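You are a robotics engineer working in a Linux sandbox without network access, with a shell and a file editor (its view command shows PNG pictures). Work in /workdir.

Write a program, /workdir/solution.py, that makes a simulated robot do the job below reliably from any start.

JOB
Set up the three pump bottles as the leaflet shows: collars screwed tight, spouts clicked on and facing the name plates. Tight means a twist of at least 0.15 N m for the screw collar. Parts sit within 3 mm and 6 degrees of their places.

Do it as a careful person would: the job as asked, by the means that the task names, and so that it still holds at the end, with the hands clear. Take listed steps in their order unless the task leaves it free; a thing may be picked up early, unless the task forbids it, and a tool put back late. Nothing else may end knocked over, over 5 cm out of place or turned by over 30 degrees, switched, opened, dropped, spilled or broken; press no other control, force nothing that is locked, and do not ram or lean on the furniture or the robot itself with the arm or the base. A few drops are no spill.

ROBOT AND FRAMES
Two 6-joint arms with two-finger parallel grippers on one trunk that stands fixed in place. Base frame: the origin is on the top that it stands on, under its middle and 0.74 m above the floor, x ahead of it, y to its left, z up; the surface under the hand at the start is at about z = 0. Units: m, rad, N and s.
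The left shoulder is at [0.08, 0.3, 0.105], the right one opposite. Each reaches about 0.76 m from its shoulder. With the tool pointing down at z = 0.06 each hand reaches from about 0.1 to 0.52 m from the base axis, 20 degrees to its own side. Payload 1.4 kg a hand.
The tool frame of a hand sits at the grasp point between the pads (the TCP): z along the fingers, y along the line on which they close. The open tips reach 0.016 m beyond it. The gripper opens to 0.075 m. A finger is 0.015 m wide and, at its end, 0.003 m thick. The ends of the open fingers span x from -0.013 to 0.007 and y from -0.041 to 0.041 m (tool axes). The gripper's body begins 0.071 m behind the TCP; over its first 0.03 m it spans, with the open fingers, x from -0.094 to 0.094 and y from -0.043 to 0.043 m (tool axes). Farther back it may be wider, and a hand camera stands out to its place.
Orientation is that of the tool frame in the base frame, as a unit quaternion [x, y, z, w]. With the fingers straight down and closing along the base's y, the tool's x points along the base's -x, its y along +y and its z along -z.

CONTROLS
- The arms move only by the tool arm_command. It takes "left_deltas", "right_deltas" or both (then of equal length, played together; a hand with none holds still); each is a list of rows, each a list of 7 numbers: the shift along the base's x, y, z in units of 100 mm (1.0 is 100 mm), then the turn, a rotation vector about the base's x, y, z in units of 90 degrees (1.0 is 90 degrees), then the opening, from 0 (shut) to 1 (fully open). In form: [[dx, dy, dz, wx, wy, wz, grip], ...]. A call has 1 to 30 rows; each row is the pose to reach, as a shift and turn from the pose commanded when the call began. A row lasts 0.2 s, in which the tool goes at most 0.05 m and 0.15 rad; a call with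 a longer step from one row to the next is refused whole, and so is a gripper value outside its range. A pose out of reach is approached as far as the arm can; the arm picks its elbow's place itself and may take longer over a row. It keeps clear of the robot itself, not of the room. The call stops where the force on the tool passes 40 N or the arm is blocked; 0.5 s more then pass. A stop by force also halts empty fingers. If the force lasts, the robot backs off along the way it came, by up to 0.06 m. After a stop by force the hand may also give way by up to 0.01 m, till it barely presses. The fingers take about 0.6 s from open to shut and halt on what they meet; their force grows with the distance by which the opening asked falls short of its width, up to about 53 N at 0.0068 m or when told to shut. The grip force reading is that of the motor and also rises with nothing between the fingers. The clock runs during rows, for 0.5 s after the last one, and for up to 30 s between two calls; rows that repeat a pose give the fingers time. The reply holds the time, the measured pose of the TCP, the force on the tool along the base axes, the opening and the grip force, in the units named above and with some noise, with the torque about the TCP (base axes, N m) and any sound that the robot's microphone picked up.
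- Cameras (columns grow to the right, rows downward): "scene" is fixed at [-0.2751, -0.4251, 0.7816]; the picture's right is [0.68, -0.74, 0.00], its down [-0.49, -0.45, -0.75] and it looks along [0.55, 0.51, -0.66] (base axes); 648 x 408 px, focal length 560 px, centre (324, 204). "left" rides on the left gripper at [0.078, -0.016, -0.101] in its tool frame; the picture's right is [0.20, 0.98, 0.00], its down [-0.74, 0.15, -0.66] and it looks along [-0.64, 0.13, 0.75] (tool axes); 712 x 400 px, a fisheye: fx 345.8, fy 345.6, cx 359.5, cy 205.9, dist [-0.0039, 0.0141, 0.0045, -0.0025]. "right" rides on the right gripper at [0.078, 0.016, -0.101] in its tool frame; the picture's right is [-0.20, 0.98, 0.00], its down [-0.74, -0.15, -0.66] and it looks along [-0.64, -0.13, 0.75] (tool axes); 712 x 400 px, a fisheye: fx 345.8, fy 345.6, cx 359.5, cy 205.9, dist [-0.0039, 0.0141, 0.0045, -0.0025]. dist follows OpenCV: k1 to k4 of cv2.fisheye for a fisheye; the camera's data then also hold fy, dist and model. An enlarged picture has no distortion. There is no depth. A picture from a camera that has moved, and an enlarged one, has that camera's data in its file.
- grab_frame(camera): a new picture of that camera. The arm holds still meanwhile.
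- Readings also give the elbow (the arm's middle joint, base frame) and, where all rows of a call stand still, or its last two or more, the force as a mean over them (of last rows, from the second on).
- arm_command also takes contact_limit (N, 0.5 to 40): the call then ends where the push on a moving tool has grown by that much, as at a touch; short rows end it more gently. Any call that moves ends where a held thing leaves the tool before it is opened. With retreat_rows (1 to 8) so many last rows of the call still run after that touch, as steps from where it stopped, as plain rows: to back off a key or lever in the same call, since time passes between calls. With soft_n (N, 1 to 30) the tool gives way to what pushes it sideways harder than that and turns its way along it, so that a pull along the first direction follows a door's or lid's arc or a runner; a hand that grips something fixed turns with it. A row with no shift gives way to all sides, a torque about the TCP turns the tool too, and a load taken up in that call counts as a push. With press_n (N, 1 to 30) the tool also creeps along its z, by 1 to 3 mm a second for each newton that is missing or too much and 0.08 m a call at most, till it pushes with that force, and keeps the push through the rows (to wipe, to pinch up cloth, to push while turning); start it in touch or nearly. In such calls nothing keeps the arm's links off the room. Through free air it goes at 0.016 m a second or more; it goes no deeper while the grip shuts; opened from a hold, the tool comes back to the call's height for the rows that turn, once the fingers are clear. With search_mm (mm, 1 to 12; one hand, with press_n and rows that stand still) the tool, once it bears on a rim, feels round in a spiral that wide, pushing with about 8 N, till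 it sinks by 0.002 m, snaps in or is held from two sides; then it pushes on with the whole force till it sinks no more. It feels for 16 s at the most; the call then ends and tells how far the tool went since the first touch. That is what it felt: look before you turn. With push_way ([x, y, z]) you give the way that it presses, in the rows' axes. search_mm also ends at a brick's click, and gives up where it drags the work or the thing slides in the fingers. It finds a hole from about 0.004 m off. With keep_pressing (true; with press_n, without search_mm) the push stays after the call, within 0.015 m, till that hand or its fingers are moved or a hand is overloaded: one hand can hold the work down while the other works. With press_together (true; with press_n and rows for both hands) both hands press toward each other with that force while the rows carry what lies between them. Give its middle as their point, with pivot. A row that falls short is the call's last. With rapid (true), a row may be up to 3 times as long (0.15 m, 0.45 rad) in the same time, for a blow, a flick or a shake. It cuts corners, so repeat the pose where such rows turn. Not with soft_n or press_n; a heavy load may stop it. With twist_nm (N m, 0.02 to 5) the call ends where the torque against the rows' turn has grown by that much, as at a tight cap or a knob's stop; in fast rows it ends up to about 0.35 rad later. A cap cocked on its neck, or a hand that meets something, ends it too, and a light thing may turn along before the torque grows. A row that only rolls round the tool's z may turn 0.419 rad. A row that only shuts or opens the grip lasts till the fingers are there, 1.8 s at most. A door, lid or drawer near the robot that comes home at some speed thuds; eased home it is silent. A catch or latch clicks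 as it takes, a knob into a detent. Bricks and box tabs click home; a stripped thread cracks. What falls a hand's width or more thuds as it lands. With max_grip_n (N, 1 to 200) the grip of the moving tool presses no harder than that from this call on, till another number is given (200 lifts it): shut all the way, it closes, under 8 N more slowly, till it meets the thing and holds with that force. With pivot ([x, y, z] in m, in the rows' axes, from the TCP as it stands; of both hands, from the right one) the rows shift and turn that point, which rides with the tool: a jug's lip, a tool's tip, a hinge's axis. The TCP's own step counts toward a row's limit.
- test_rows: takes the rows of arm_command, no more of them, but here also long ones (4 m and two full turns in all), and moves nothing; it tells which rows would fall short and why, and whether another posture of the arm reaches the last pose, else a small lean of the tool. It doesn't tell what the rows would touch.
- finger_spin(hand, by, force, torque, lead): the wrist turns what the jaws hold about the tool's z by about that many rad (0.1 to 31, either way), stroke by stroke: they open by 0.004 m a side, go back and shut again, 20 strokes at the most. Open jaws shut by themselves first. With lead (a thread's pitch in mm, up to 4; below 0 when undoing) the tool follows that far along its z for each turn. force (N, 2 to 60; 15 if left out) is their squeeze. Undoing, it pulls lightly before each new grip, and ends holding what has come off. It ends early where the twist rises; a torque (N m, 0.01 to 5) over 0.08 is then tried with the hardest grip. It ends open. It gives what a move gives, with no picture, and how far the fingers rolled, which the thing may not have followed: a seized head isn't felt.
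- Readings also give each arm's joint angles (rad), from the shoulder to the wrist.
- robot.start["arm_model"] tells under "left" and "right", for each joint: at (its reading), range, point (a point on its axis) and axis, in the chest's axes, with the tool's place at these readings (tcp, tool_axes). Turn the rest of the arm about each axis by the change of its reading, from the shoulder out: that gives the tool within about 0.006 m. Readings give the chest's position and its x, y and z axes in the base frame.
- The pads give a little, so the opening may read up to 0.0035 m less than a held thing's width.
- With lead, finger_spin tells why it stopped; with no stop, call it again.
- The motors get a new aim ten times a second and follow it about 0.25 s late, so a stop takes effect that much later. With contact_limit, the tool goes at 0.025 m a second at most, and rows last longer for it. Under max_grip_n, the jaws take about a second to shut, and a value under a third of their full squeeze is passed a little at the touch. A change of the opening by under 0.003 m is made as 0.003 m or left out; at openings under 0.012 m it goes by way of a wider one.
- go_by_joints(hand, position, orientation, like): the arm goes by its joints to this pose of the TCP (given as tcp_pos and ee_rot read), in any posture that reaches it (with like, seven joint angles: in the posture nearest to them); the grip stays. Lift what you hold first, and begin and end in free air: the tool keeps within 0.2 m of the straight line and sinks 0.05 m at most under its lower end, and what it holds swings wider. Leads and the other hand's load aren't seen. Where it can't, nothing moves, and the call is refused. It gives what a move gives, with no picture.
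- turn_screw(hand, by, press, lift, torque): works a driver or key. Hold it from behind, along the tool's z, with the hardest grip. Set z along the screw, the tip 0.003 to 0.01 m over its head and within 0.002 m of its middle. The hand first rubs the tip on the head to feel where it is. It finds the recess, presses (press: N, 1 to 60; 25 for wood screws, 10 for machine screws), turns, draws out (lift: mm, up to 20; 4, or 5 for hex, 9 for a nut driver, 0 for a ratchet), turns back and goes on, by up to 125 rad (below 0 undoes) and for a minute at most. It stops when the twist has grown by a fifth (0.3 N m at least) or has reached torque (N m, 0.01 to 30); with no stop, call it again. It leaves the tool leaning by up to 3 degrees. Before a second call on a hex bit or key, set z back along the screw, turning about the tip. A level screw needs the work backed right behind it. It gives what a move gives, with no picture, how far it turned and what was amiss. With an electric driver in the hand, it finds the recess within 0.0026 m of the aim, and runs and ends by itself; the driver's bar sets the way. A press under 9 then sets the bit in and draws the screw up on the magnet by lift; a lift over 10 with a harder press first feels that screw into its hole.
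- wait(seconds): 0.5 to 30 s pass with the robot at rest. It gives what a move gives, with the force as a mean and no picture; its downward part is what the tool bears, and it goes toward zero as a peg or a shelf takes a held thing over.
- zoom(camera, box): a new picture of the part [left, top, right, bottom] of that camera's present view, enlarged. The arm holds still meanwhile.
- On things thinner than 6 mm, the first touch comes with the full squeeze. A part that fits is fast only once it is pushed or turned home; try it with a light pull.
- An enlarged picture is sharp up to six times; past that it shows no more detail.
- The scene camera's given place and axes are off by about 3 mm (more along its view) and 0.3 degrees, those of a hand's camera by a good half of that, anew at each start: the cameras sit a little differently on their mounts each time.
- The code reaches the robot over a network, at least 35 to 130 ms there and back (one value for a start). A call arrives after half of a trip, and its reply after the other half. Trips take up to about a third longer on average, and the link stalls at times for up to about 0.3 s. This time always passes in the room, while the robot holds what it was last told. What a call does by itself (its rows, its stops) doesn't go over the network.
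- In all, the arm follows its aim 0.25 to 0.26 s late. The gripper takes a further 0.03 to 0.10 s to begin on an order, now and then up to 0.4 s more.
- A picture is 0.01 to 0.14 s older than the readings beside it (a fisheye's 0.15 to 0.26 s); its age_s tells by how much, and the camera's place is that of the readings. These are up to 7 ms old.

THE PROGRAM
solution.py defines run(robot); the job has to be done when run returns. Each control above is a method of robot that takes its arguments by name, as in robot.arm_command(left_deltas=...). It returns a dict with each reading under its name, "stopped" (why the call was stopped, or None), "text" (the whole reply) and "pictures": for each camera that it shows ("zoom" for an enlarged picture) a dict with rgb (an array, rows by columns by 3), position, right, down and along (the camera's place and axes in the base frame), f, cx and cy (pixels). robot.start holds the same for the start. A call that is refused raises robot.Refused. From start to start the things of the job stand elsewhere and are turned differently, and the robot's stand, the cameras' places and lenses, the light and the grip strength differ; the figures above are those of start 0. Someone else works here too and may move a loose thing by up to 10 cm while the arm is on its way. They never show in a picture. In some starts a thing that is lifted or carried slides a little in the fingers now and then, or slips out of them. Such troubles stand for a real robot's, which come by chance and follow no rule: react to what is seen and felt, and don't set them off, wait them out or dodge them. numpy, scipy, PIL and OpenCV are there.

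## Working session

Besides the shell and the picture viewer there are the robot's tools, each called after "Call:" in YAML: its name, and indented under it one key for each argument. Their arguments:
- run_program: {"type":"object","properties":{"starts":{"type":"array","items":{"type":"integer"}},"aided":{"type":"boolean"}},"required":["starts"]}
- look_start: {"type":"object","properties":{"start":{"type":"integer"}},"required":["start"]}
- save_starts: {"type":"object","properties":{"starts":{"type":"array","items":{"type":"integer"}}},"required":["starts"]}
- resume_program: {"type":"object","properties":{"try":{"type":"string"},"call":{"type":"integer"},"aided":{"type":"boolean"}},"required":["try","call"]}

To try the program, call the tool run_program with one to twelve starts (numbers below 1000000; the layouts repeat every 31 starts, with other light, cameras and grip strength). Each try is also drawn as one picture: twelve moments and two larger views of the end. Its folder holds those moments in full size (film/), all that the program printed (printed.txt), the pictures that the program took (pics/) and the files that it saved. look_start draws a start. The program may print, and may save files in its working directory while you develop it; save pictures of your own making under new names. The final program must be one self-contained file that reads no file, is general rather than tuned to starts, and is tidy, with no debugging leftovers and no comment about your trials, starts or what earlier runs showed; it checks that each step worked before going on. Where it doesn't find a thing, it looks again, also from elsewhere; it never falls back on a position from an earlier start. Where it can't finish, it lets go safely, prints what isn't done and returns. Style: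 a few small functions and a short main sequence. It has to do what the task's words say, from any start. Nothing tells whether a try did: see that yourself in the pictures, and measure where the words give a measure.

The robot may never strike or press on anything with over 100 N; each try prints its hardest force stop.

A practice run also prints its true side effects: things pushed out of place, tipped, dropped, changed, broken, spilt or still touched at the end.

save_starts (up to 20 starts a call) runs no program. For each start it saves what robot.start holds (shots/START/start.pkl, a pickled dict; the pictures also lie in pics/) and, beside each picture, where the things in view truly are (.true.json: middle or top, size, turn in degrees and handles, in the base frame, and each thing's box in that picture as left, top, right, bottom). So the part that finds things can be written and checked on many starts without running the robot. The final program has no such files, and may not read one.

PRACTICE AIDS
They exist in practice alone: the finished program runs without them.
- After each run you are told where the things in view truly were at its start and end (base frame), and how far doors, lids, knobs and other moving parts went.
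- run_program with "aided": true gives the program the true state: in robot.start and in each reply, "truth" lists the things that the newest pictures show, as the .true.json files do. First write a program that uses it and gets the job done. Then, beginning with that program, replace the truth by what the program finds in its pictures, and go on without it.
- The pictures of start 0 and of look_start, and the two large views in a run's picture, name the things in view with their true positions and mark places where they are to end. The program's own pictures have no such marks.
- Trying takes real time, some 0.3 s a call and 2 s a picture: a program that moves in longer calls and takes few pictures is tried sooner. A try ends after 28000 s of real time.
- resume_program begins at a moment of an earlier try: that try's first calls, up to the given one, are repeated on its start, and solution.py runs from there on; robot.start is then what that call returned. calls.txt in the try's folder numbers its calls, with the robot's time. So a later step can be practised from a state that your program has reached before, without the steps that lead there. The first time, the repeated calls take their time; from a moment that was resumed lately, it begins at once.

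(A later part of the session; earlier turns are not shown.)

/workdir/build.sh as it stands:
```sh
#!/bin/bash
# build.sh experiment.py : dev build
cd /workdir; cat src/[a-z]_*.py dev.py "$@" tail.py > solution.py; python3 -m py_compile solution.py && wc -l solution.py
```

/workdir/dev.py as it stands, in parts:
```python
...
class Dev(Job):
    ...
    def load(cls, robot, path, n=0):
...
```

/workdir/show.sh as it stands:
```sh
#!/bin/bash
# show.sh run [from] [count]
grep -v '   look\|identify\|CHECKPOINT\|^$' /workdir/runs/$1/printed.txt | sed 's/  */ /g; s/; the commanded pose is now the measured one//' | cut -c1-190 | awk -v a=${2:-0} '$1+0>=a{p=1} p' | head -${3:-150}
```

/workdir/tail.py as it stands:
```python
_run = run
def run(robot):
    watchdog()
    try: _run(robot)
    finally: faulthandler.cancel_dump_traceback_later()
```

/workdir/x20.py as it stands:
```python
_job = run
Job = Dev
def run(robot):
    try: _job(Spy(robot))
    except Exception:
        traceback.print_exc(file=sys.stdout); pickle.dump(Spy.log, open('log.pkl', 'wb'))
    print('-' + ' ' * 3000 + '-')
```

```bash
cd /workdir && python3 - <<'E'
import pickle, numpy as np
for run in ('041_start34','043_start34'):
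    L=pickle.load(open(f'runs/{run}/log.pkl','rb'))
    for n,name,k,r in L:
        if name in('zoom','grab_frame') and k['camera']=='scene' and 540<n<600:
            print(run,n,[(t['name'][:8],np.round(np.array(t['centre'])*1e3,1).tolist(),t['yaw']) for t in r['truth'] if 'caddy' in t['name'] or 'bottle' in t['name']][:3])
E
```

```text
041_start34 552 [('blue squ', [354.0, -65.0, 60.0], 178.0), ('cream sq', [354.0, -140.0, 60.0], -2.0), ('red squa', [354.0, -215.0, 60.0], -2.0)]
041_start34 554 [('blue squ', [354.0, -65.0, 60.0], 178.0), ('cream sq', [354.0, -140.0, 60.0], -2.0), ('red squa', [354.0, -215.0, 60.0], -2.0)]
041_start34 571 [('blue squ', [354.0, -65.0, 60.0], 178.0), ('cream sq', [354.0, -140.0, 60.0], -2.0), ('red squa', [358.0, -212.0, 64.0], 0.0)]
041_start34 578 [('blue squ', [361.0, -63.0, 60.0], -174.0), ('cream sq', [371.0, -137.0, 60.0], 6.0), ('red squa', [385.0, -210.0, 63.0], 8.0)]
041_start34 581 [('blue squ', [363.0, -67.0, 60.0], -162.0), ('cream sq', [389.0, -137.0, 60.0], 18.0), ('red squa', [418.0, -206.0, 63.0], 20.0)]
041_start34 593 [('blue squ', [363.0, -67.0, 60.0], -162.0), ('cream sq', [389.0, -137.0, 60.0], 18.0), ('red squa', [418.0, -206.0, 63.0], 20.0)]
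043_start34 570 [('blue squ', [354.0, -65.0, 60.0], 178.0), ('cream sq', [354.0, -140.0, 60.0], -2.0), ('red squa', [354.0, -215.0, 60.0], -2.0)]
043_start34 588 [('blue squ', [354.0, -65.0, 60.0], 178.0), ('cream sq', [354.0, -140.0, 60.0], -2.0), ('red squa', [354.0, -215.0, 60.0], -2.0)]
043_start34 590 [('blue squ', [354.0, -65.0, 60.0], 178.0), ('cream sq', [354.0, -140.0, 60.0], -2.0), ('red squa', [354.0, -215.0, 60.0], -2.0)]
```

```bash
cd /workdir && ./build.sh x20.py && cp -r src old/src_045
```

```text
1797 solution.py
```

Call:
run_program:
  starts: [37,38,43,44,46,47,48,50,65,72,62,66]
  aided: true

```text
start 37: the program ran to its end; ended at 1564 s after 850 calls; force stops 0; side effects: none; picture: runs/045_start37/film.png
truly, at the start (base frame, m): blue square bottle middle [0.247, -0.003, 0.052], turned -2.0 degrees; white pump middle [0.399, 0.33, 0.072], turned 84.0 degrees; blue name plate middle [0.33, 0.265, 0.024], turned -96.0 degrees; cream square bottle middle [0.166, -0.147, 0.052], turned -39.0 degrees; white pump middle [0.336, 0.338, 0.072], turned 56.0 degrees; cream name plate middle [0.268, 0.271, 0.024], turned -96.0 degrees; red square bottle middle [0.455, 0.035, 0.052], turned -34.0 degrees; white pump middle [0.276, 0.343, 0.072], turned 84.0 degrees; red name plate middle [0.391, 0.258, 0.024], turned -96.0 degrees; screw collar middle [0.434, 0.127, 0.008], turned 124.0 degrees; pump spout middle [0.179, 0.102, 0.011], turned 115.0 degrees; screw collar middle [0.249, 0.085, 0.008], turned -26.0 degrees; pump spout middle [0.453, -0.103, 0.011], turned 4.0 degrees; screw collar middle [0.177, 0.274, 0.008], turned 107.0 degrees; pump spout middle [0.341, -0.173, 0.011], turned 73.0 degrees; drying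 rack middle [0.333, 0.294, 0.049], turned 84.0 degrees
truly, at the end (base frame, m): blue square bottle middle [0.354, 0.135, 0.06], turned -2.0 degrees; white pump middle [0.354, -0.015, 0.086], turned 67.0 degrees; blue name plate middle [0.304, 0.135, 0.038], turned -91.0 degrees; cream square bottle middle [0.354, 0.06, 0.06], turned -92.0 degrees; white pump middle [0.354, 0.06, 0.086], turned -30.0 degrees; cream name plate middle [0.303, 0.06, 0.038], turned -90.0 degrees; red square bottle middle [0.355, -0.015, 0.06], turned -90.0 degrees; white pump middle [0.353, 0.135, 0.086], turned 37.0 degrees; red name plate middle [0.302, -0.015, 0.038], turned -90.0 degrees; screw collar middle [0.355, -0.015, 0.109], turned -108.0 degrees; pump spout middle [0.339, 0.135, 0.149], turned -91.0 degrees; screw collar middle [0.354, 0.06, 0.109], turned -93.0 degrees; pump spout middle [0.34, -0.015, 0.149], turned -90.0 degrees; screw collar middle [0.354, 0.135, 0.109], turned 26.0 degrees; pump spout middle [0.34, 0.061, 0.149], turned -92.0 degrees; large hair roller middle [0.235, 0.545, 0.031], turned 90.0 degrees
                                                                                                                                                                                                                                                                                                                                                                                                                                                                                                                                                                                                                                                                                                                                                                                                                                                                                                                                                                                                                                                                                                                                                                                                                                                                                                          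                                                                                                                                                                                                                                                                                                                                                                                                                                                                                                                                                                                                                                                                                                                                                                                                                                                                                                                                                                                                                                                                                                                                                                                                                                                                                        -

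start 38: the program ran to its end; ended at 1413 s after 752 calls; force stops 0; side effects: none; picture: runs/045_start38/film.png
truly, at the start (base frame, m): blue square bottle middle [0.175, -0.174, 0.052], turned 12.0 degrees; white pump middle [0.42, 0.214, 0.072], turned 93.0 degrees; blue name plate middle [0.361, 0.139, 0.024], turned -87.0 degrees; cream square bottle middle [0.451, -0.023, 0.052], turned 163.0 degrees; white pump middle [0.358, 0.211, 0.072], turned 93.0 degrees; cream name plate middle [0.299, 0.136, 0.024], turned -87.0 degrees; red square bottle middle [0.289, -0.33, 0.052], turned 94.0 degrees; white pump middle [0.296, 0.208, 0.072], turned 93.0 degrees; red name plate middle [0.423, 0.142, 0.024], turned -87.0 degrees; screw collar middle [0.131, -0.015, 0.008], turned 103.0 degrees; pump spout middle [0.158, 0.184, 0.011], turned 120.0 degrees; screw collar middle [0.127, 0.062, 0.008], turned -85.0 degrees; pump spout middle [0.235, -0.08, 0.011], turned 124.0 degrees; screw collar middle [0.487, 0.118, 0.008], turned -75.0 degrees; pump spout middle [0.352, -0.238, 0.011], turned 23.0 degrees; medium hair roller middle [0.363, 0.311, 0.031], turned 90.0 degrees
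truly, at the end (base frame, m): blue square bottle middle [0.354, 0.035, 0.06], turned -2.0 degrees; white pump middle [0.354, -0.114, 0.086], turned 59.0 degrees; blue name plate middle [0.303, 0.036, 0.038], turned -91.0 degrees; cream square bottle middle [0.353, -0.04, 0.06], turned 180.0 degrees; white pump middle [0.354, -0.04, 0.086], turned 42.0 degrees; cream name plate middle [0.303, -0.04, 0.038], turned -90.0 degrees; red square bottle middle [0.354, -0.115, 0.06], turned 178.0 degrees; white pump middle [0.354, 0.035, 0.086], turned 101.0 degrees; red name plate middle [0.303, -0.114, 0.038], turned -90.0 degrees; screw collar middle [0.353, -0.04, 0.109], turned 100.0 degrees; pump spout middle [0.34, 0.035, 0.149], turned -91.0 degrees; screw collar middle [0.354, 0.035, 0.109], turned 59.0 degrees; pump spout middle [0.34, -0.04, 0.149], turned -88.0 degrees; screw collar middle [0.354, -0.115, 0.109], turned -102.0 degrees; pump spout middle [0.34, -0.115, 0.149], turned -88.0 degrees; large hair roller middle [0.235, 0.445, 0.031], turned 90.0 degrees
                                                                                                                                                                                                                                                                                                                                                                                                                                                                                                                                                                                                                                                                                                                                                                                                                                                                                                                                                                                                                                                                                                                                                                                                                                                                                                                                                               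                                                                                                                                                                                                                                                                                                                                                                                                                                                                                                                                                                                                                                                                                                                                                                                                                                                                                                                                                                                                                                                                                                                                                                                                                                   -

start 43: the program ran to its end; ended at 1292 s after 671 calls; force stops 0; side effects: none; picture: runs/045_start43/film.png
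truly, at the start (base frame, m): blue square bottle middle [0.228, -0.173, 0.052], turned 178.0 degrees; white pump middle [0.367, 0.275, 0.072], turned 90.0 degrees; blue name plate middle [0.305, 0.203, 0.024], turned -90.0 degrees; cream square bottle middle [0.175, -0.044, 0.052], turned -55.0 degrees; white pump middle [0.305, 0.275, 0.072], turned 90.0 degrees; cream name plate middle [0.243, 0.203, 0.024], turned -90.0 degrees; red square bottle middle [0.094, -0.092, 0.052], turned -81.0 degrees; white pump middle [0.243, 0.275, 0.072], turned 90.0 degrees; red name plate middle [0.367, 0.203, 0.024], turned -90.0 degrees; screw collar middle [0.43, 0.046, 0.008], turned 95.0 degrees; pump spout middle [0.405, -0.081, 0.011], turned -16.0 degrees; screw collar middle [0.373, 0.118, 0.008], turned 6.0 degrees; pump spout middle [0.143, 0.186, 0.011], turned -114.0 degrees; screw collar middle [0.192, 0.036, 0.008], turned 94.0 degrees; pump spout middle [0.278, -0.305, 0.011], turned 83.0 degrees; medium hair roller middle [0.415, 0.361, 0.015], turned 90.0 degrees
truly, at the end (base frame, m): blue square bottle middle [0.304, 0.085, 0.06], turned -92.0 degrees; white pump middle [0.304, -0.065, 0.086], turned 27.0 degrees; blue name plate middle [0.253, 0.086, 0.038], turned -91.0 degrees; cream square bottle middle [0.304, 0.01, 0.06], turned -92.0 degrees; white pump middle [0.304, 0.085, 0.086], turned 47.0 degrees; cream name plate middle [0.253, 0.011, 0.038], turned -90.0 degrees; red square bottle middle [0.304, -0.065, 0.06], turned -92.0 degrees; white pump middle [0.304, 0.01, 0.086], turned 23.0 degrees; red name plate middle [0.253, -0.064, 0.038], turned -91.0 degrees; screw collar middle [0.304, 0.01, 0.109], turned 95.0 degrees; pump spout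 middle [0.29, -0.065, 0.149], turned -92.0 degrees; screw collar middle [0.304, -0.065, 0.109], turned 140.0 degrees; pump spout middle [0.289, 0.084, 0.149], turned -89.0 degrees; screw collar middle [0.304, 0.085, 0.109], turned 146.0 degrees; pump spout middle [0.29, 0.01, 0.149], turned -90.0 degrees; large hair roller middle [0.185, 0.495, 0.031], turned 90.0 degrees
                                                                                                                                                                                                                                                                                                                                                                                                                                                                                                                                                                                                                                                                                                                                                                                                                                                                                                                                                                                                                                                                                                                                                                                                                                                                                                                                                                                                                                                                                                                                                                                                                                                                                                                                                                                                                                                                                                                                                                                                                                                                                                        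                                                                                                                                                                                                                                                                                                                                                                                                                                                                                          -

start 44: the program ran to its end; ended at 1424 s after 757 calls; force stops 0; side effects: none; picture: runs/045_start44/film.png
truly, at the start (base frame, m): blue square bottle middle [0.279, -0.657, 0.052], turned -161.0 degrees; white pump middle [0.44, -0.083, 0.072], turned 95.0 degrees; blue name plate middle [0.384, -0.16, 0.024], turned -85.0 degrees; cream square bottle middle [0.464, -0.401, 0.052], turned -121.0 degrees; white pump middle [0.378, -0.088, 0.072], turned 95.0 degrees; cream name plate middle [0.322, -0.165, 0.024], turned -85.0 degrees; red square bottle middle [0.411, -0.573, 0.052], turned -171.0 degrees; white pump middle [0.316, -0.093, 0.072], turned 95.0 degrees; red name plate middle [0.446, -0.155, 0.024], turned -85.0 degrees; screw collar middle [0.184, -0.128, 0.008], turned -103.0 degrees; pump spout middle [0.141, -0.471, 0.011], turned 76.0 degrees; screw collar middle [0.114, -0.192, 0.008], turned 32.0 degrees; pump spout middle [0.133, -0.012, 0.011], turned -99.0 degrees; screw collar middle [0.469, -0.326, 0.008], turned -105.0 degrees; pump spout middle [0.154, -0.294, 0.011], turned -99.0 degrees; roller heater middle [0.335, 0.33, 0.045], turned -90.0 degrees
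truly, at the end (base frame, m): blue square bottle middle [0.354, -0.265, 0.06], turned -92.0 degrees; white pump middle [0.355, -0.417, 0.086], turned 45.0 degrees; blue name plate middle [0.303, -0.265, 0.038], turned -89.0 degrees; cream square bottle middle [0.354, -0.34, 0.06], turned -92.0 degrees; white pump middle [0.354, -0.339, 0.086], turned 67.0 degrees; cream name plate middle [0.303, -0.34, 0.038], turned -90.0 degrees; red square bottle middle [0.355, -0.416, 0.06], turned 180.0 degrees; white pump middle [0.354, -0.266, 0.086], turned 70.0 degrees; red name plate middle [0.304, -0.414, 0.038], turned -90.0 degrees; screw collar middle [0.354, -0.265, 0.109], turned -143.0 degrees; pump spout middle [0.34, -0.266, 0.149], turned -90.0 degrees; screw collar middle [0.355, -0.416, 0.109], turned 93.0 degrees; pump spout middle [0.341, -0.417, 0.149], turned -90.0 degrees; screw collar middle [0.354, -0.34, 0.109], turned -56.0 degrees; pump spout middle [0.34, -0.34, 0.149], turned -90.0 degrees; clear lid middle [0.35, 0.58, 0.049], turned 0.0 degrees
                                                                                                                                                                                                                                                                                                                                                                                                                                                                                                                                                                                                                                                                                                                                                                                                                                                                                                                                                                                                                                                                                                                                                                                                                                                                                                                                                                   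                                                                                                                                                                                                                                                                                                                                                                                                                                                                                                                                                                                                                                                                                                                                                                                                                                                                                                                                                                                                                                                                                                                                                                                                                               -

start 46: the program ran to its end; ended at 1315 s after 684 calls; force stops 0; side effects: none; picture: runs/045_start46/film.png
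truly, at the start (base frame, m): blue square bottle middle [0.131, -0.096, 0.052], turned -133.0 degrees; white pump middle [0.414, 0.322, 0.072], turned 86.0 degrees; blue name plate middle [0.356, 0.248, 0.024], turned -87.0 degrees; cream square bottle middle [0.437, -0.141, 0.052], turned 66.0 degrees; white pump middle [0.352, 0.32, 0.072], turned 93.0 degrees; cream name plate middle [0.294, 0.245, 0.024], turned -87.0 degrees; red square bottle middle [0.316, -0.106, 0.052], turned 131.0 degrees; white pump middle [0.291, 0.317, 0.072], turned 94.0 degrees; red name plate middle [0.418, 0.252, 0.024], turned -87.0 degrees; screw collar middle [0.214, 0.352, 0.008], turned -40.0 degrees; pump spout middle [0.443, 0.035, 0.011], turned -154.0 degrees; screw collar middle [0.446, 0.166, 0.008], turned 155.0 degrees; pump spout middle [0.252, 0.053, 0.011], turned -168.0 degrees; screw collar middle [0.439, 0.103, 0.008], turned 27.0 degrees; pump spout middle [0.133, 0.107, 0.011], turned 117.0 degrees; drying rack middle [0.354, 0.278, 0.049], turned 93.0 degrees
truly, at the end (base frame, m): blue square bottle middle [0.354, 0.135, 0.06], turned -92.0 degrees; white pump middle [0.354, -0.015, 0.086], turned 42.0 degrees; blue name plate middle [0.303, 0.136, 0.038], turned -90.0 degrees; cream square bottle middle [0.354, 0.06, 0.06], turned 178.0 degrees; white pump middle [0.354, 0.06, 0.086], turned 30.0 degrees; cream name plate middle [0.303, 0.061, 0.038], turned -90.0 degrees; red square bottle middle [0.354, -0.015, 0.06], turned 178.0 degrees; white pump middle [0.354, 0.135, 0.086], turned 90.0 degrees; red name plate middle [0.303, -0.014, 0.038], turned -89.0 degrees; screw collar middle [0.354, -0.015, 0.109], turned -110.0 degrees; pump spout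 middle [0.34, -0.015, 0.149], turned -91.0 degrees; screw collar middle [0.354, 0.135, 0.109], turned -170.0 degrees; pump spout middle [0.34, 0.06, 0.149], turned -89.0 degrees; screw collar middle [0.354, 0.06, 0.109], turned 23.0 degrees; pump spout middle [0.339, 0.135, 0.149], turned -92.0 degrees; large hair roller middle [0.235, 0.545, 0.031], turned 90.0 degrees
                                                                                                                                                                                                                                                                                                                                                                                                                                                                                                                                                                                                                                                                                                                                                                                                                                                                                                                                                                                                                                                                                                                                                                                                                                                                                                                                                                                                                                                                                                                                                                                                                                                                                                                                                                                                                                                                                                                                                                                                                                                                                                          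                                                                                                                                                                                                                                                                                                                                                                                                                                                                                        -

start 47: the program ran to its end; ended at 318 s after 103 calls; force stops 0; side effects: none; picture: runs/045_start47/film.png
truly, at the start (base frame, m): blue square bottle middle [0.2, -0.208, 0.052], turned -135.0 degrees; white pump middle [0.458, 0.34, 0.072], turned 90.0 degrees; blue name plate middle [0.396, 0.268, 0.024], turned -90.0 degrees; cream square bottle middle [0.321, -0.11, 0.052], turned -103.0 degrees; white pump middle [0.396, 0.34, 0.072], turned 90.0 degrees; cream name plate middle [0.334, 0.268, 0.024], turned -90.0 degrees; red square bottle middle [0.464, -0.018, 0.052], turned 98.0 degrees; white pump middle [0.334, 0.34, 0.072], turned 90.0 degrees; red name plate middle [0.458, 0.268, 0.024], turned -90.0 degrees; screw collar middle [0.169, 0.047, 0.008], turned 41.0 degrees; pump spout middle [0.148, 0.142, 0.011], turned -140.0 degrees; screw collar middle [0.431, 0.114, 0.008], turned -160.0 degrees; pump spout middle [0.241, -0.041, 0.011], turned -54.0 degrees; screw collar middle [0.249, 0.163, 0.008], turned -116.0 degrees; pump spout middle [0.494, 0.143, 0.011], turned -12.0 degrees; drying rack middle [0.396, 0.297, 0.049], turned 90.0 degrees
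truly, at the end (base frame, m): blue square bottle middle [0.2, -0.208, 0.052], turned -135.0 degrees; white pump middle [0.458, 0.34, 0.072], turned 90.0 degrees; blue name plate middle [0.396, 0.268, 0.024], turned -90.0 degrees; cream square bottle middle [0.353, 0.059, 0.06], turned 0.0 degrees; white pump middle [0.396, 0.34, 0.072], turned 90.0 degrees; cream name plate middle [0.334, 0.268, 0.024], turned -90.0 degrees; red square bottle middle [0.463, 0.095, 0.025], turned -112.0 degrees; white pump middle [0.334, 0.34, 0.072], turned 90.0 degrees; red name plate middle [0.458, 0.268, 0.024], turned -90.0 degrees; screw collar middle [0.169, 0.047, 0.008], turned 41.0 degrees; pump spout middle [0.148, 0.142, 0.011], turned -140.0 degrees; screw collar middle [0.407, 0.131, 0.008], turned -122.0 degrees; pump spout middle [0.241, -0.041, 0.011], turned -54.0 degrees; screw collar middle [0.249, 0.163, 0.008], turned -116.0 degrees; pump spout middle [0.499, 0.147, 0.011], turned 11.0 degrees; large hair roller middle [0.235, 0.545, 0.031], turned 90.0 degrees
                                                                                                                                                                                                                                                                                                                                                                                                                                                                                                                                                                                                                                                                                                                                                                                                                                                                                                                                                                                                                                                                                                                                                                                                                                                                                                                                                                 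                                                                                                                                                                                                                                                                                                                                                                                                                                                                                                                                                                                                                                                                                                                                                                                                                                                                                                                                                                                                                                                                                                                                                                                                                                 -

start 48: the program ran to its end; ended at 1523 s after 772 calls; force stops 0; side effects: none; picture: runs/045_start48/film.png
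truly, at the start (base frame, m): blue square bottle middle [0.106, 0.005, 0.052], turned 126.0 degrees; white pump middle [0.471, 0.316, 0.072], turned 81.0 degrees; blue name plate middle [0.398, 0.256, 0.024], turned -99.0 degrees; cream square bottle middle [0.338, -0.207, 0.052], turned -147.0 degrees; white pump middle [0.409, 0.326, 0.072], turned 136.0 degrees; cream name plate middle [0.337, 0.266, 0.024], turned -99.0 degrees; red square bottle middle [0.468, -0.048, 0.052], turned 59.0 degrees; white pump middle [0.35, 0.337, 0.072], turned 80.0 degrees; red name plate middle [0.46, 0.246, 0.024], turned -99.0 degrees; screw collar middle [0.124, 0.139, 0.008], turned -87.0 degrees; pump spout middle [0.474, 0.078, 0.011], turned 53.0 degrees; screw collar middle [0.158, 0.235, 0.008], turned 1.0 degrees; pump spout middle [0.494, -0.138, 0.011], turned -10.0 degrees; screw collar middle [0.174, -0.117, 0.008], turned -154.0 degrees; pump spout middle [0.324, -0.111, 0.011], turned -176.0 degrees; drying rack middle [0.403, 0.285, 0.049], turned 81.0 degrees
truly, at the end (base frame, m): blue square bottle middle [0.354, 0.135, 0.06], turned 178.0 degrees; white pump middle [0.354, -0.015, 0.086], turned 52.0 degrees; blue name plate middle [0.303, 0.136, 0.038], turned -91.0 degrees; cream square bottle middle [0.354, 0.06, 0.06], turned -2.0 degrees; cream name plate middle [0.303, 0.06, 0.038], turned -91.0 degrees; red square bottle middle [0.354, -0.015, 0.06], turned 88.0 degrees; white pump middle [0.354, 0.135, 0.086], turned 64.0 degrees; red name plate middle [0.303, -0.015, 0.038], turned -91.0 degrees; screw collar middle [0.354, 0.135, 0.109], turned -100.0 degrees; pump spout middle [0.34, 0.135, 0.149], turned -89.0 degrees; screw collar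 middle [0.354, -0.015, 0.109], turned 176.0 degrees; pump spout middle [0.339, 0.06, 0.149], turned -89.0 degrees; screw collar middle [0.354, 0.06, 0.109], turned -148.0 degrees; pump spout middle [0.34, -0.015, 0.149], turned -92.0 degrees; large hair roller middle [0.235, 0.545, 0.031], turned 90.0 degrees; small hair roller middle [0.235, 0.478, 0.031], turned 90.0 degrees
                                                                                                                                                                                                                                                                                                                                                                                                                                                                                                                                                                                                                                                                                                                                                                                                                                                                                                                                                                                                                                                                                                                                                                                                                                                                                                                                                                                                                                                                                                                                                                                                                                                                                                                                                                                                                                                                                                                                                                                                                                                                                                   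                                                                                                                                                                                                                                                                                                                                                                                                                                                                                               -

start 50: the program ran to its end; ended at 1336 s after 709 calls; force stops 0; side effects: none; picture: runs/045_start50/film.png
truly, at the start (base frame, m): blue square bottle middle [0.449, 0.073, 0.052], turned 110.0 degrees; white pump middle [0.47, 0.25, 0.072], turned 93.0 degrees; blue name plate middle [0.412, 0.175, 0.024], turned -87.0 degrees; cream square bottle middle [0.13, -0.194, 0.052], turned -159.0 degrees; white pump middle [0.407, 0.245, 0.072], turned 109.0 degrees; cream name plate middle [0.351, 0.171, 0.024], turned -87.0 degrees; red square bottle middle [0.435, -0.046, 0.052], turned -102.0 degrees; white pump middle [0.347, 0.243, 0.072], turned 93.0 degrees; red name plate middle [0.474, 0.178, 0.024], turned -87.0 degrees; screw collar middle [0.245, 0.045, 0.008], turned -178.0 degrees; pump spout middle [0.181, 0.068, 0.011], turned -21.0 degrees; screw collar middle [0.189, -0.036, 0.008], turned -53.0 degrees; pump spout middle [0.272, -0.275, 0.011], turned 90.0 degrees; screw collar middle [0.035, 0.106, 0.008], turned -141.0 degrees; pump spout middle [0.494, -0.272, 0.011], turned -72.0 degrees; medium hair roller middle [0.363, 0.311, 0.031], turned 90.0 degrees
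truly, at the end (base frame, m): blue square bottle middle [0.354, 0.035, 0.06], turned 88.0 degrees; white pump middle [0.354, -0.116, 0.086], turned 12.0 degrees; blue name plate middle [0.304, 0.035, 0.038], turned -90.0 degrees; cream square bottle middle [0.354, -0.04, 0.06], turned 179.0 degrees; white pump middle [0.354, -0.041, 0.086], turned 84.0 degrees; cream name plate middle [0.303, -0.041, 0.038], turned -91.0 degrees; red square bottle middle [0.354, -0.115, 0.06], turned -2.0 degrees; white pump middle [0.353, 0.035, 0.086], turned 13.0 degrees; red name plate middle [0.303, -0.115, 0.038], turned -91.0 degrees; screw collar middle [0.354, -0.04, 0.109], turned 125.0 degrees; pump spout middle [0.339, -0.115, 0.149], turned -90.0 degrees; screw collar middle [0.354, -0.115, 0.109], turned -91.0 degrees; pump spout middle [0.339, 0.035, 0.149], turned -90.0 degrees; screw collar middle [0.354, 0.035, 0.109], turned 167.0 degrees; pump spout middle [0.339, -0.04, 0.149], turned -92.0 degrees; large hair roller middle [0.235, 0.445, 0.031], turned 90.0 degrees
                                                                                                                                                                                                                                                                                                                                                                                                                                                                                                                                                                                                                                                                                                                                                                                                                                                                                                                                                                                                                                                                                                                                                                                                                                                                                                                                                            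                                                                                                                                                                                                                                                                                                                                                                                                                                                                                                                                                                                                                                                                                                                                                                                                                                                                                                                                                                                                                                                                                                                                                                                                                                      -

start 65: the program ran to its end; ended at 1257 s after 666 calls; force stops 0; side effects: none; picture: runs/045_start65/film.png
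truly, at the start (base frame, m): blue square bottle middle [0.403, -0.308, 0.052], turned -173.0 degrees; white pump middle [0.447, 0.108, 0.072], turned 95.0 degrees; blue name plate middle [0.391, 0.031, 0.024], turned -85.0 degrees; cream square bottle middle [0.448, -0.205, 0.052], turned 34.0 degrees; white pump middle [0.385, 0.103, 0.072], turned 95.0 degrees; cream name plate middle [0.329, 0.026, 0.024], turned -85.0 degrees; red square bottle middle [0.263, -0.406, 0.052], turned 90.0 degrees; white pump middle [0.323, 0.098, 0.072], turned 95.0 degrees; red name plate middle [0.453, 0.037, 0.024], turned -85.0 degrees; screw collar middle [0.226, -0.006, 0.008], turned 1.0 degrees; pump spout middle [0.079, 0.128, 0.011], turned -174.0 degrees; screw collar middle [0.253, 0.084, 0.008], turned 37.0 degrees; pump spout middle [0.21, -0.183, 0.011], turned -170.0 degrees; screw collar middle [0.158, -0.006, 0.008], turned 158.0 degrees; pump spout middle [0.15, -0.189, 0.011], turned 13.0 degrees; small hair roller middle [0.363, 0.278, 0.031], turned 90.0 degrees
truly, at the end (base frame, m): blue square bottle middle [0.359, -0.066, 0.06], turned -74.0 degrees; white pump middle [0.359, -0.066, 0.086], turned 84.0 degrees; blue name plate middle [0.311, -0.081, 0.038], turned -73.0 degrees; cream square bottle middle [0.381, -0.137, 0.06], turned 16.0 degrees; white pump middle [0.382, -0.138, 0.086], turned 47.0 degrees; cream name plate middle [0.332, -0.152, 0.038], turned -72.0 degrees; red square bottle middle [0.404, -0.21, 0.06], turned 18.0 degrees; white pump middle [0.404, -0.21, 0.086], turned 79.0 degrees; red name plate middle [0.356, -0.224, 0.038], turned -73.0 degrees; screw collar middle [0.381, -0.137, 0.109], turned -34.0 degrees; pump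 spout middle [0.345, -0.07, 0.149], turned -72.0 degrees; screw collar middle [0.359, -0.066, 0.109], turned 29.0 degrees; pump spout middle [0.39, -0.215, 0.149], turned -71.0 degrees; screw collar middle [0.404, -0.21, 0.109], turned 94.0 degrees; pump spout middle [0.368, -0.142, 0.149], turned -71.0 degrees; toy duck middle [0.21, -0.62, 0.021], turned -60.0 degrees
                                                                                                                                                                                                                                                                                                                                                                                                                                                                                                                                                                                                                                                                                                                                                                                                                                                                                                                                                                                                                                                                                                                                                                                                                                                                                                                                                                                                                                                                                                                                                                                                                                                                                                                                                                                                                                                                                                                                                                                                                                                                                                          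                                                                                                                                                                                                                                                                                                                                                                                                                                                                                        -

start 72: the program ran to its end; ended at 1262 s after 669 calls; force stops 0; side effects: none; picture: runs/045_start72/film.png
truly, at the start (base frame, m): blue square bottle middle [0.461, -0.348, 0.052], turned 152.0 degrees; white pump middle [0.42, 0.16, 0.072], turned 72.0 degrees; blue name plate middle [0.339, 0.11, 0.024], turned -108.0 degrees; cream square bottle middle [0.053, -0.114, 0.052], turned 126.0 degrees; white pump middle [0.361, 0.179, 0.072], turned 72.0 degrees; cream name plate middle [0.28, 0.129, 0.024], turned -108.0 degrees; red square bottle middle [0.31, -0.265, 0.052], turned -45.0 degrees; white pump middle [0.302, 0.198, 0.072], turned 72.0 degrees; red name plate middle [0.398, 0.091, 0.024], turned -108.0 degrees; screw collar middle [0.177, -0.075, 0.008], turned -91.0 degrees; pump spout middle [0.201, -0.26, 0.011], turned -118.0 degrees; screw collar middle [0.227, -0.019, 0.008], turned -98.0 degrees; pump spout middle [0.355, -0.354, 0.011], turned 11.0 degrees; screw collar middle [0.112, 0.059, 0.008], turned -79.0 degrees; pump spout middle [0.447, -0.204, 0.011], turned 6.0 degrees; medium hair roller middle [0.363, 0.261, 0.031], turned 90.0 degrees
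truly, at the end (base frame, m): blue square bottle middle [0.354, -0.015, 0.06], turned -92.0 degrees; white pump middle [0.354, -0.165, 0.086], turned 88.0 degrees; blue name plate middle [0.302, -0.015, 0.038], turned -90.0 degrees; cream square bottle middle [0.354, -0.09, 0.06], turned 178.0 degrees; white pump middle [0.354, -0.09, 0.086], turned 40.0 degrees; cream name plate middle [0.303, -0.091, 0.038], turned -90.0 degrees; red square bottle middle [0.354, -0.165, 0.06], turned 178.0 degrees; white pump middle [0.354, -0.015, 0.086], turned 70.0 degrees; red name plate middle [0.303, -0.164, 0.038], turned -89.0 degrees; screw collar middle [0.354, -0.165, 0.109], turned -132.0 degrees; pump spout middle [0.34, -0.165, 0.149], turned -91.0 degrees; screw collar middle [0.354, -0.09, 0.109], turned -148.0 degrees; pump spout middle [0.34, -0.015, 0.149], turned -91.0 degrees; screw collar middle [0.354, -0.015, 0.109], turned -50.0 degrees; pump spout middle [0.339, -0.09, 0.149], turned -90.0 degrees; toy duck middle [0.21, -0.57, 0.021], turned -60.0 degrees
                                                                                                                                                                                                                                                                                                                                                                                                                                                                                                                                                                                                                                                                                                                                                                                                                                                                                                                                                                                                                                                                                                                                                                                                                                                                                                                                                               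                                                                                                                                                                                                                                                                                                                                                                                                                                                                                                                                                                                                                                                                                                                                                                                                                                                                                                                                                                                                                                                                                                                                                                                                                                   -

start 62: the program ran to its end; ended at 1423 s after 760 calls; force stops 0; side effects: none; picture: runs/045_start62/film.png
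truly, at the start (base frame, m): blue square bottle middle [0.226, 0.111, 0.052], turned 122.0 degrees; white pump middle [0.383, 0.303, 0.072], turned 75.0 degrees; blue name plate middle [0.305, 0.249, 0.024], turned -105.0 degrees; cream square bottle middle [0.247, -0.179, 0.052], turned -118.0 degrees; white pump middle [0.323, 0.319, 0.072], turned 75.0 degrees; cream name plate middle [0.245, 0.265, 0.024], turned -105.0 degrees; red square bottle middle [0.455, -0.064, 0.052], turned -16.0 degrees; white pump middle [0.263, 0.336, 0.072], turned 75.0 degrees; red name plate middle [0.365, 0.234, 0.024], turned -105.0 degrees; screw collar middle [0.171, 0.042, 0.008], turned 179.0 degrees; pump spout middle [0.474, 0.039, 0.011], turned 159.0 degrees; screw collar middle [0.557, 0.34, 0.008], turned -139.0 degrees; pump spout middle [0.22, -0.024, 0.011], turned 119.0 degrees; screw collar middle [0.054, 0.17, 0.008], turned -4.0 degrees; pump spout middle [0.349, -0.209, 0.011], turned 90.0 degrees; drying rack middle [0.312, 0.278, 0.049], turned 75.0 degrees
truly, at the end (base frame, m): blue square bottle middle [0.354, 0.135, 0.06], turned 89.0 degrees; white pump middle [0.354, -0.015, 0.086], turned 27.0 degrees; blue name plate middle [0.303, 0.136, 0.038], turned -91.0 degrees; cream square bottle middle [0.354, 0.06, 0.06], turned -92.0 degrees; white pump middle [0.353, 0.059, 0.086], turned 73.0 degrees; cream name plate middle [0.303, 0.06, 0.038], turned -90.0 degrees; red square bottle middle [0.354, -0.015, 0.06], turned -2.0 degrees; white pump middle [0.354, 0.134, 0.086], turned 46.0 degrees; red name plate middle [0.303, -0.014, 0.038], turned -91.0 degrees; screw collar middle [0.354, 0.135, 0.109], turned 154.0 degrees; pump spout middle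 [0.339, 0.059, 0.149], turned -90.0 degrees; screw collar middle [0.354, 0.06, 0.109], turned 92.0 degrees; pump spout middle [0.339, 0.134, 0.149], turned -90.0 degrees; screw collar middle [0.354, -0.015, 0.109], turned 152.0 degrees; pump spout middle [0.339, -0.015, 0.149], turned -90.0 degrees; small hair roller middle [0.235, 0.478, 0.031], turned 90.0 degrees
                                                                                                                                                                                                                                                                                                                                                                                                                                                                                                                                                                                                                                                                                                                                                                                                                                                                                                                                                                                                                                                                                                                                                                                                                                                                                                                                                                                                                                                                                                                                                                                                                                                                                                                                                                                                                                                                                                                                                                                                                                                                                                              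                                                                                                                                                                                                                                                                                                                                                                                                                                                                                    -

start 66: the program ran to its end; ended at 1414 s after 751 calls; force stops 0; side effects: none; picture: runs/045_start66/film.png
truly, at the start (base frame, m): blue square bottle middle [0.229, -0.178, 0.052], turned -55.0 degrees; white pump middle [0.433, 0.229, 0.072], turned 82.0 degrees; blue name plate middle [0.362, 0.166, 0.024], turned -98.0 degrees; cream square bottle middle [0.312, -0.345, 0.052], turned 10.0 degrees; white pump middle [0.372, 0.238, 0.072], turned 82.0 degrees; cream name plate middle [0.3, 0.175, 0.024], turned -98.0 degrees; red square bottle middle [0.133, -0.018, 0.052], turned -89.0 degrees; white pump middle [0.312, 0.246, 0.072], turned 84.0 degrees; red name plate middle [0.423, 0.157, 0.024], turned -98.0 degrees; screw collar middle [0.12, 0.166, 0.008], turned 175.0 degrees; pump spout middle [0.414, -0.207, 0.011], turned 160.0 degrees; screw collar middle [0.157, -0.092, 0.008], turned 72.0 degrees; pump spout middle [0.472, -0.13, 0.011], turned 120.0 degrees; screw collar middle [0.47, 0.027, 0.008], turned -13.0 degrees; pump spout middle [0.237, -0.096, 0.011], turned 29.0 degrees; medium hair roller middle [0.363, 0.311, 0.031], turned 90.0 degrees
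truly, at the end (base frame, m): blue square bottle middle [0.354, 0.035, 0.06], turned -2.0 degrees; white pump middle [0.354, -0.116, 0.086], turned 47.0 degrees; blue name plate middle [0.303, 0.035, 0.038], turned -91.0 degrees; cream square bottle middle [0.354, -0.04, 0.06], turned 178.0 degrees; white pump middle [0.354, -0.039, 0.086], turned 38.0 degrees; cream name plate middle [0.303, -0.04, 0.038], turned -91.0 degrees; red square bottle middle [0.354, -0.115, 0.06], turned 178.0 degrees; white pump middle [0.355, 0.035, 0.086], turned 29.0 degrees; red name plate middle [0.303, -0.114, 0.038], turned -91.0 degrees; screw collar middle [0.354, 0.035, 0.109], turned 44.0 degrees; pump spout middle [0.339, -0.115, 0.149], turned -91.0 degrees; screw collar middle [0.354, -0.115, 0.109], turned 23.0 degrees; pump spout middle [0.34, 0.035, 0.149], turned -91.0 degrees; screw collar middle [0.354, -0.04, 0.109], turned -25.0 degrees; pump spout middle [0.34, -0.039, 0.149], turned -90.0 degrees; large hair roller middle [0.235, 0.445, 0.031], turned 90.0 degrees
                                                                                                                                                                                                                                                                                                                                                                                                                                                                                                                                                                                                                                                                                                                                                                                                                                                                                                                                                                                                                                                                                                                                                                                                                                                                                                                                                               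                                                                                                                                                                                                                                                                                                                                                                                                                                                                                                                                                                                                                                                                                                                                                                                                                                                                                                                                                                                                                                                                                                                                                                                                                                   -
```

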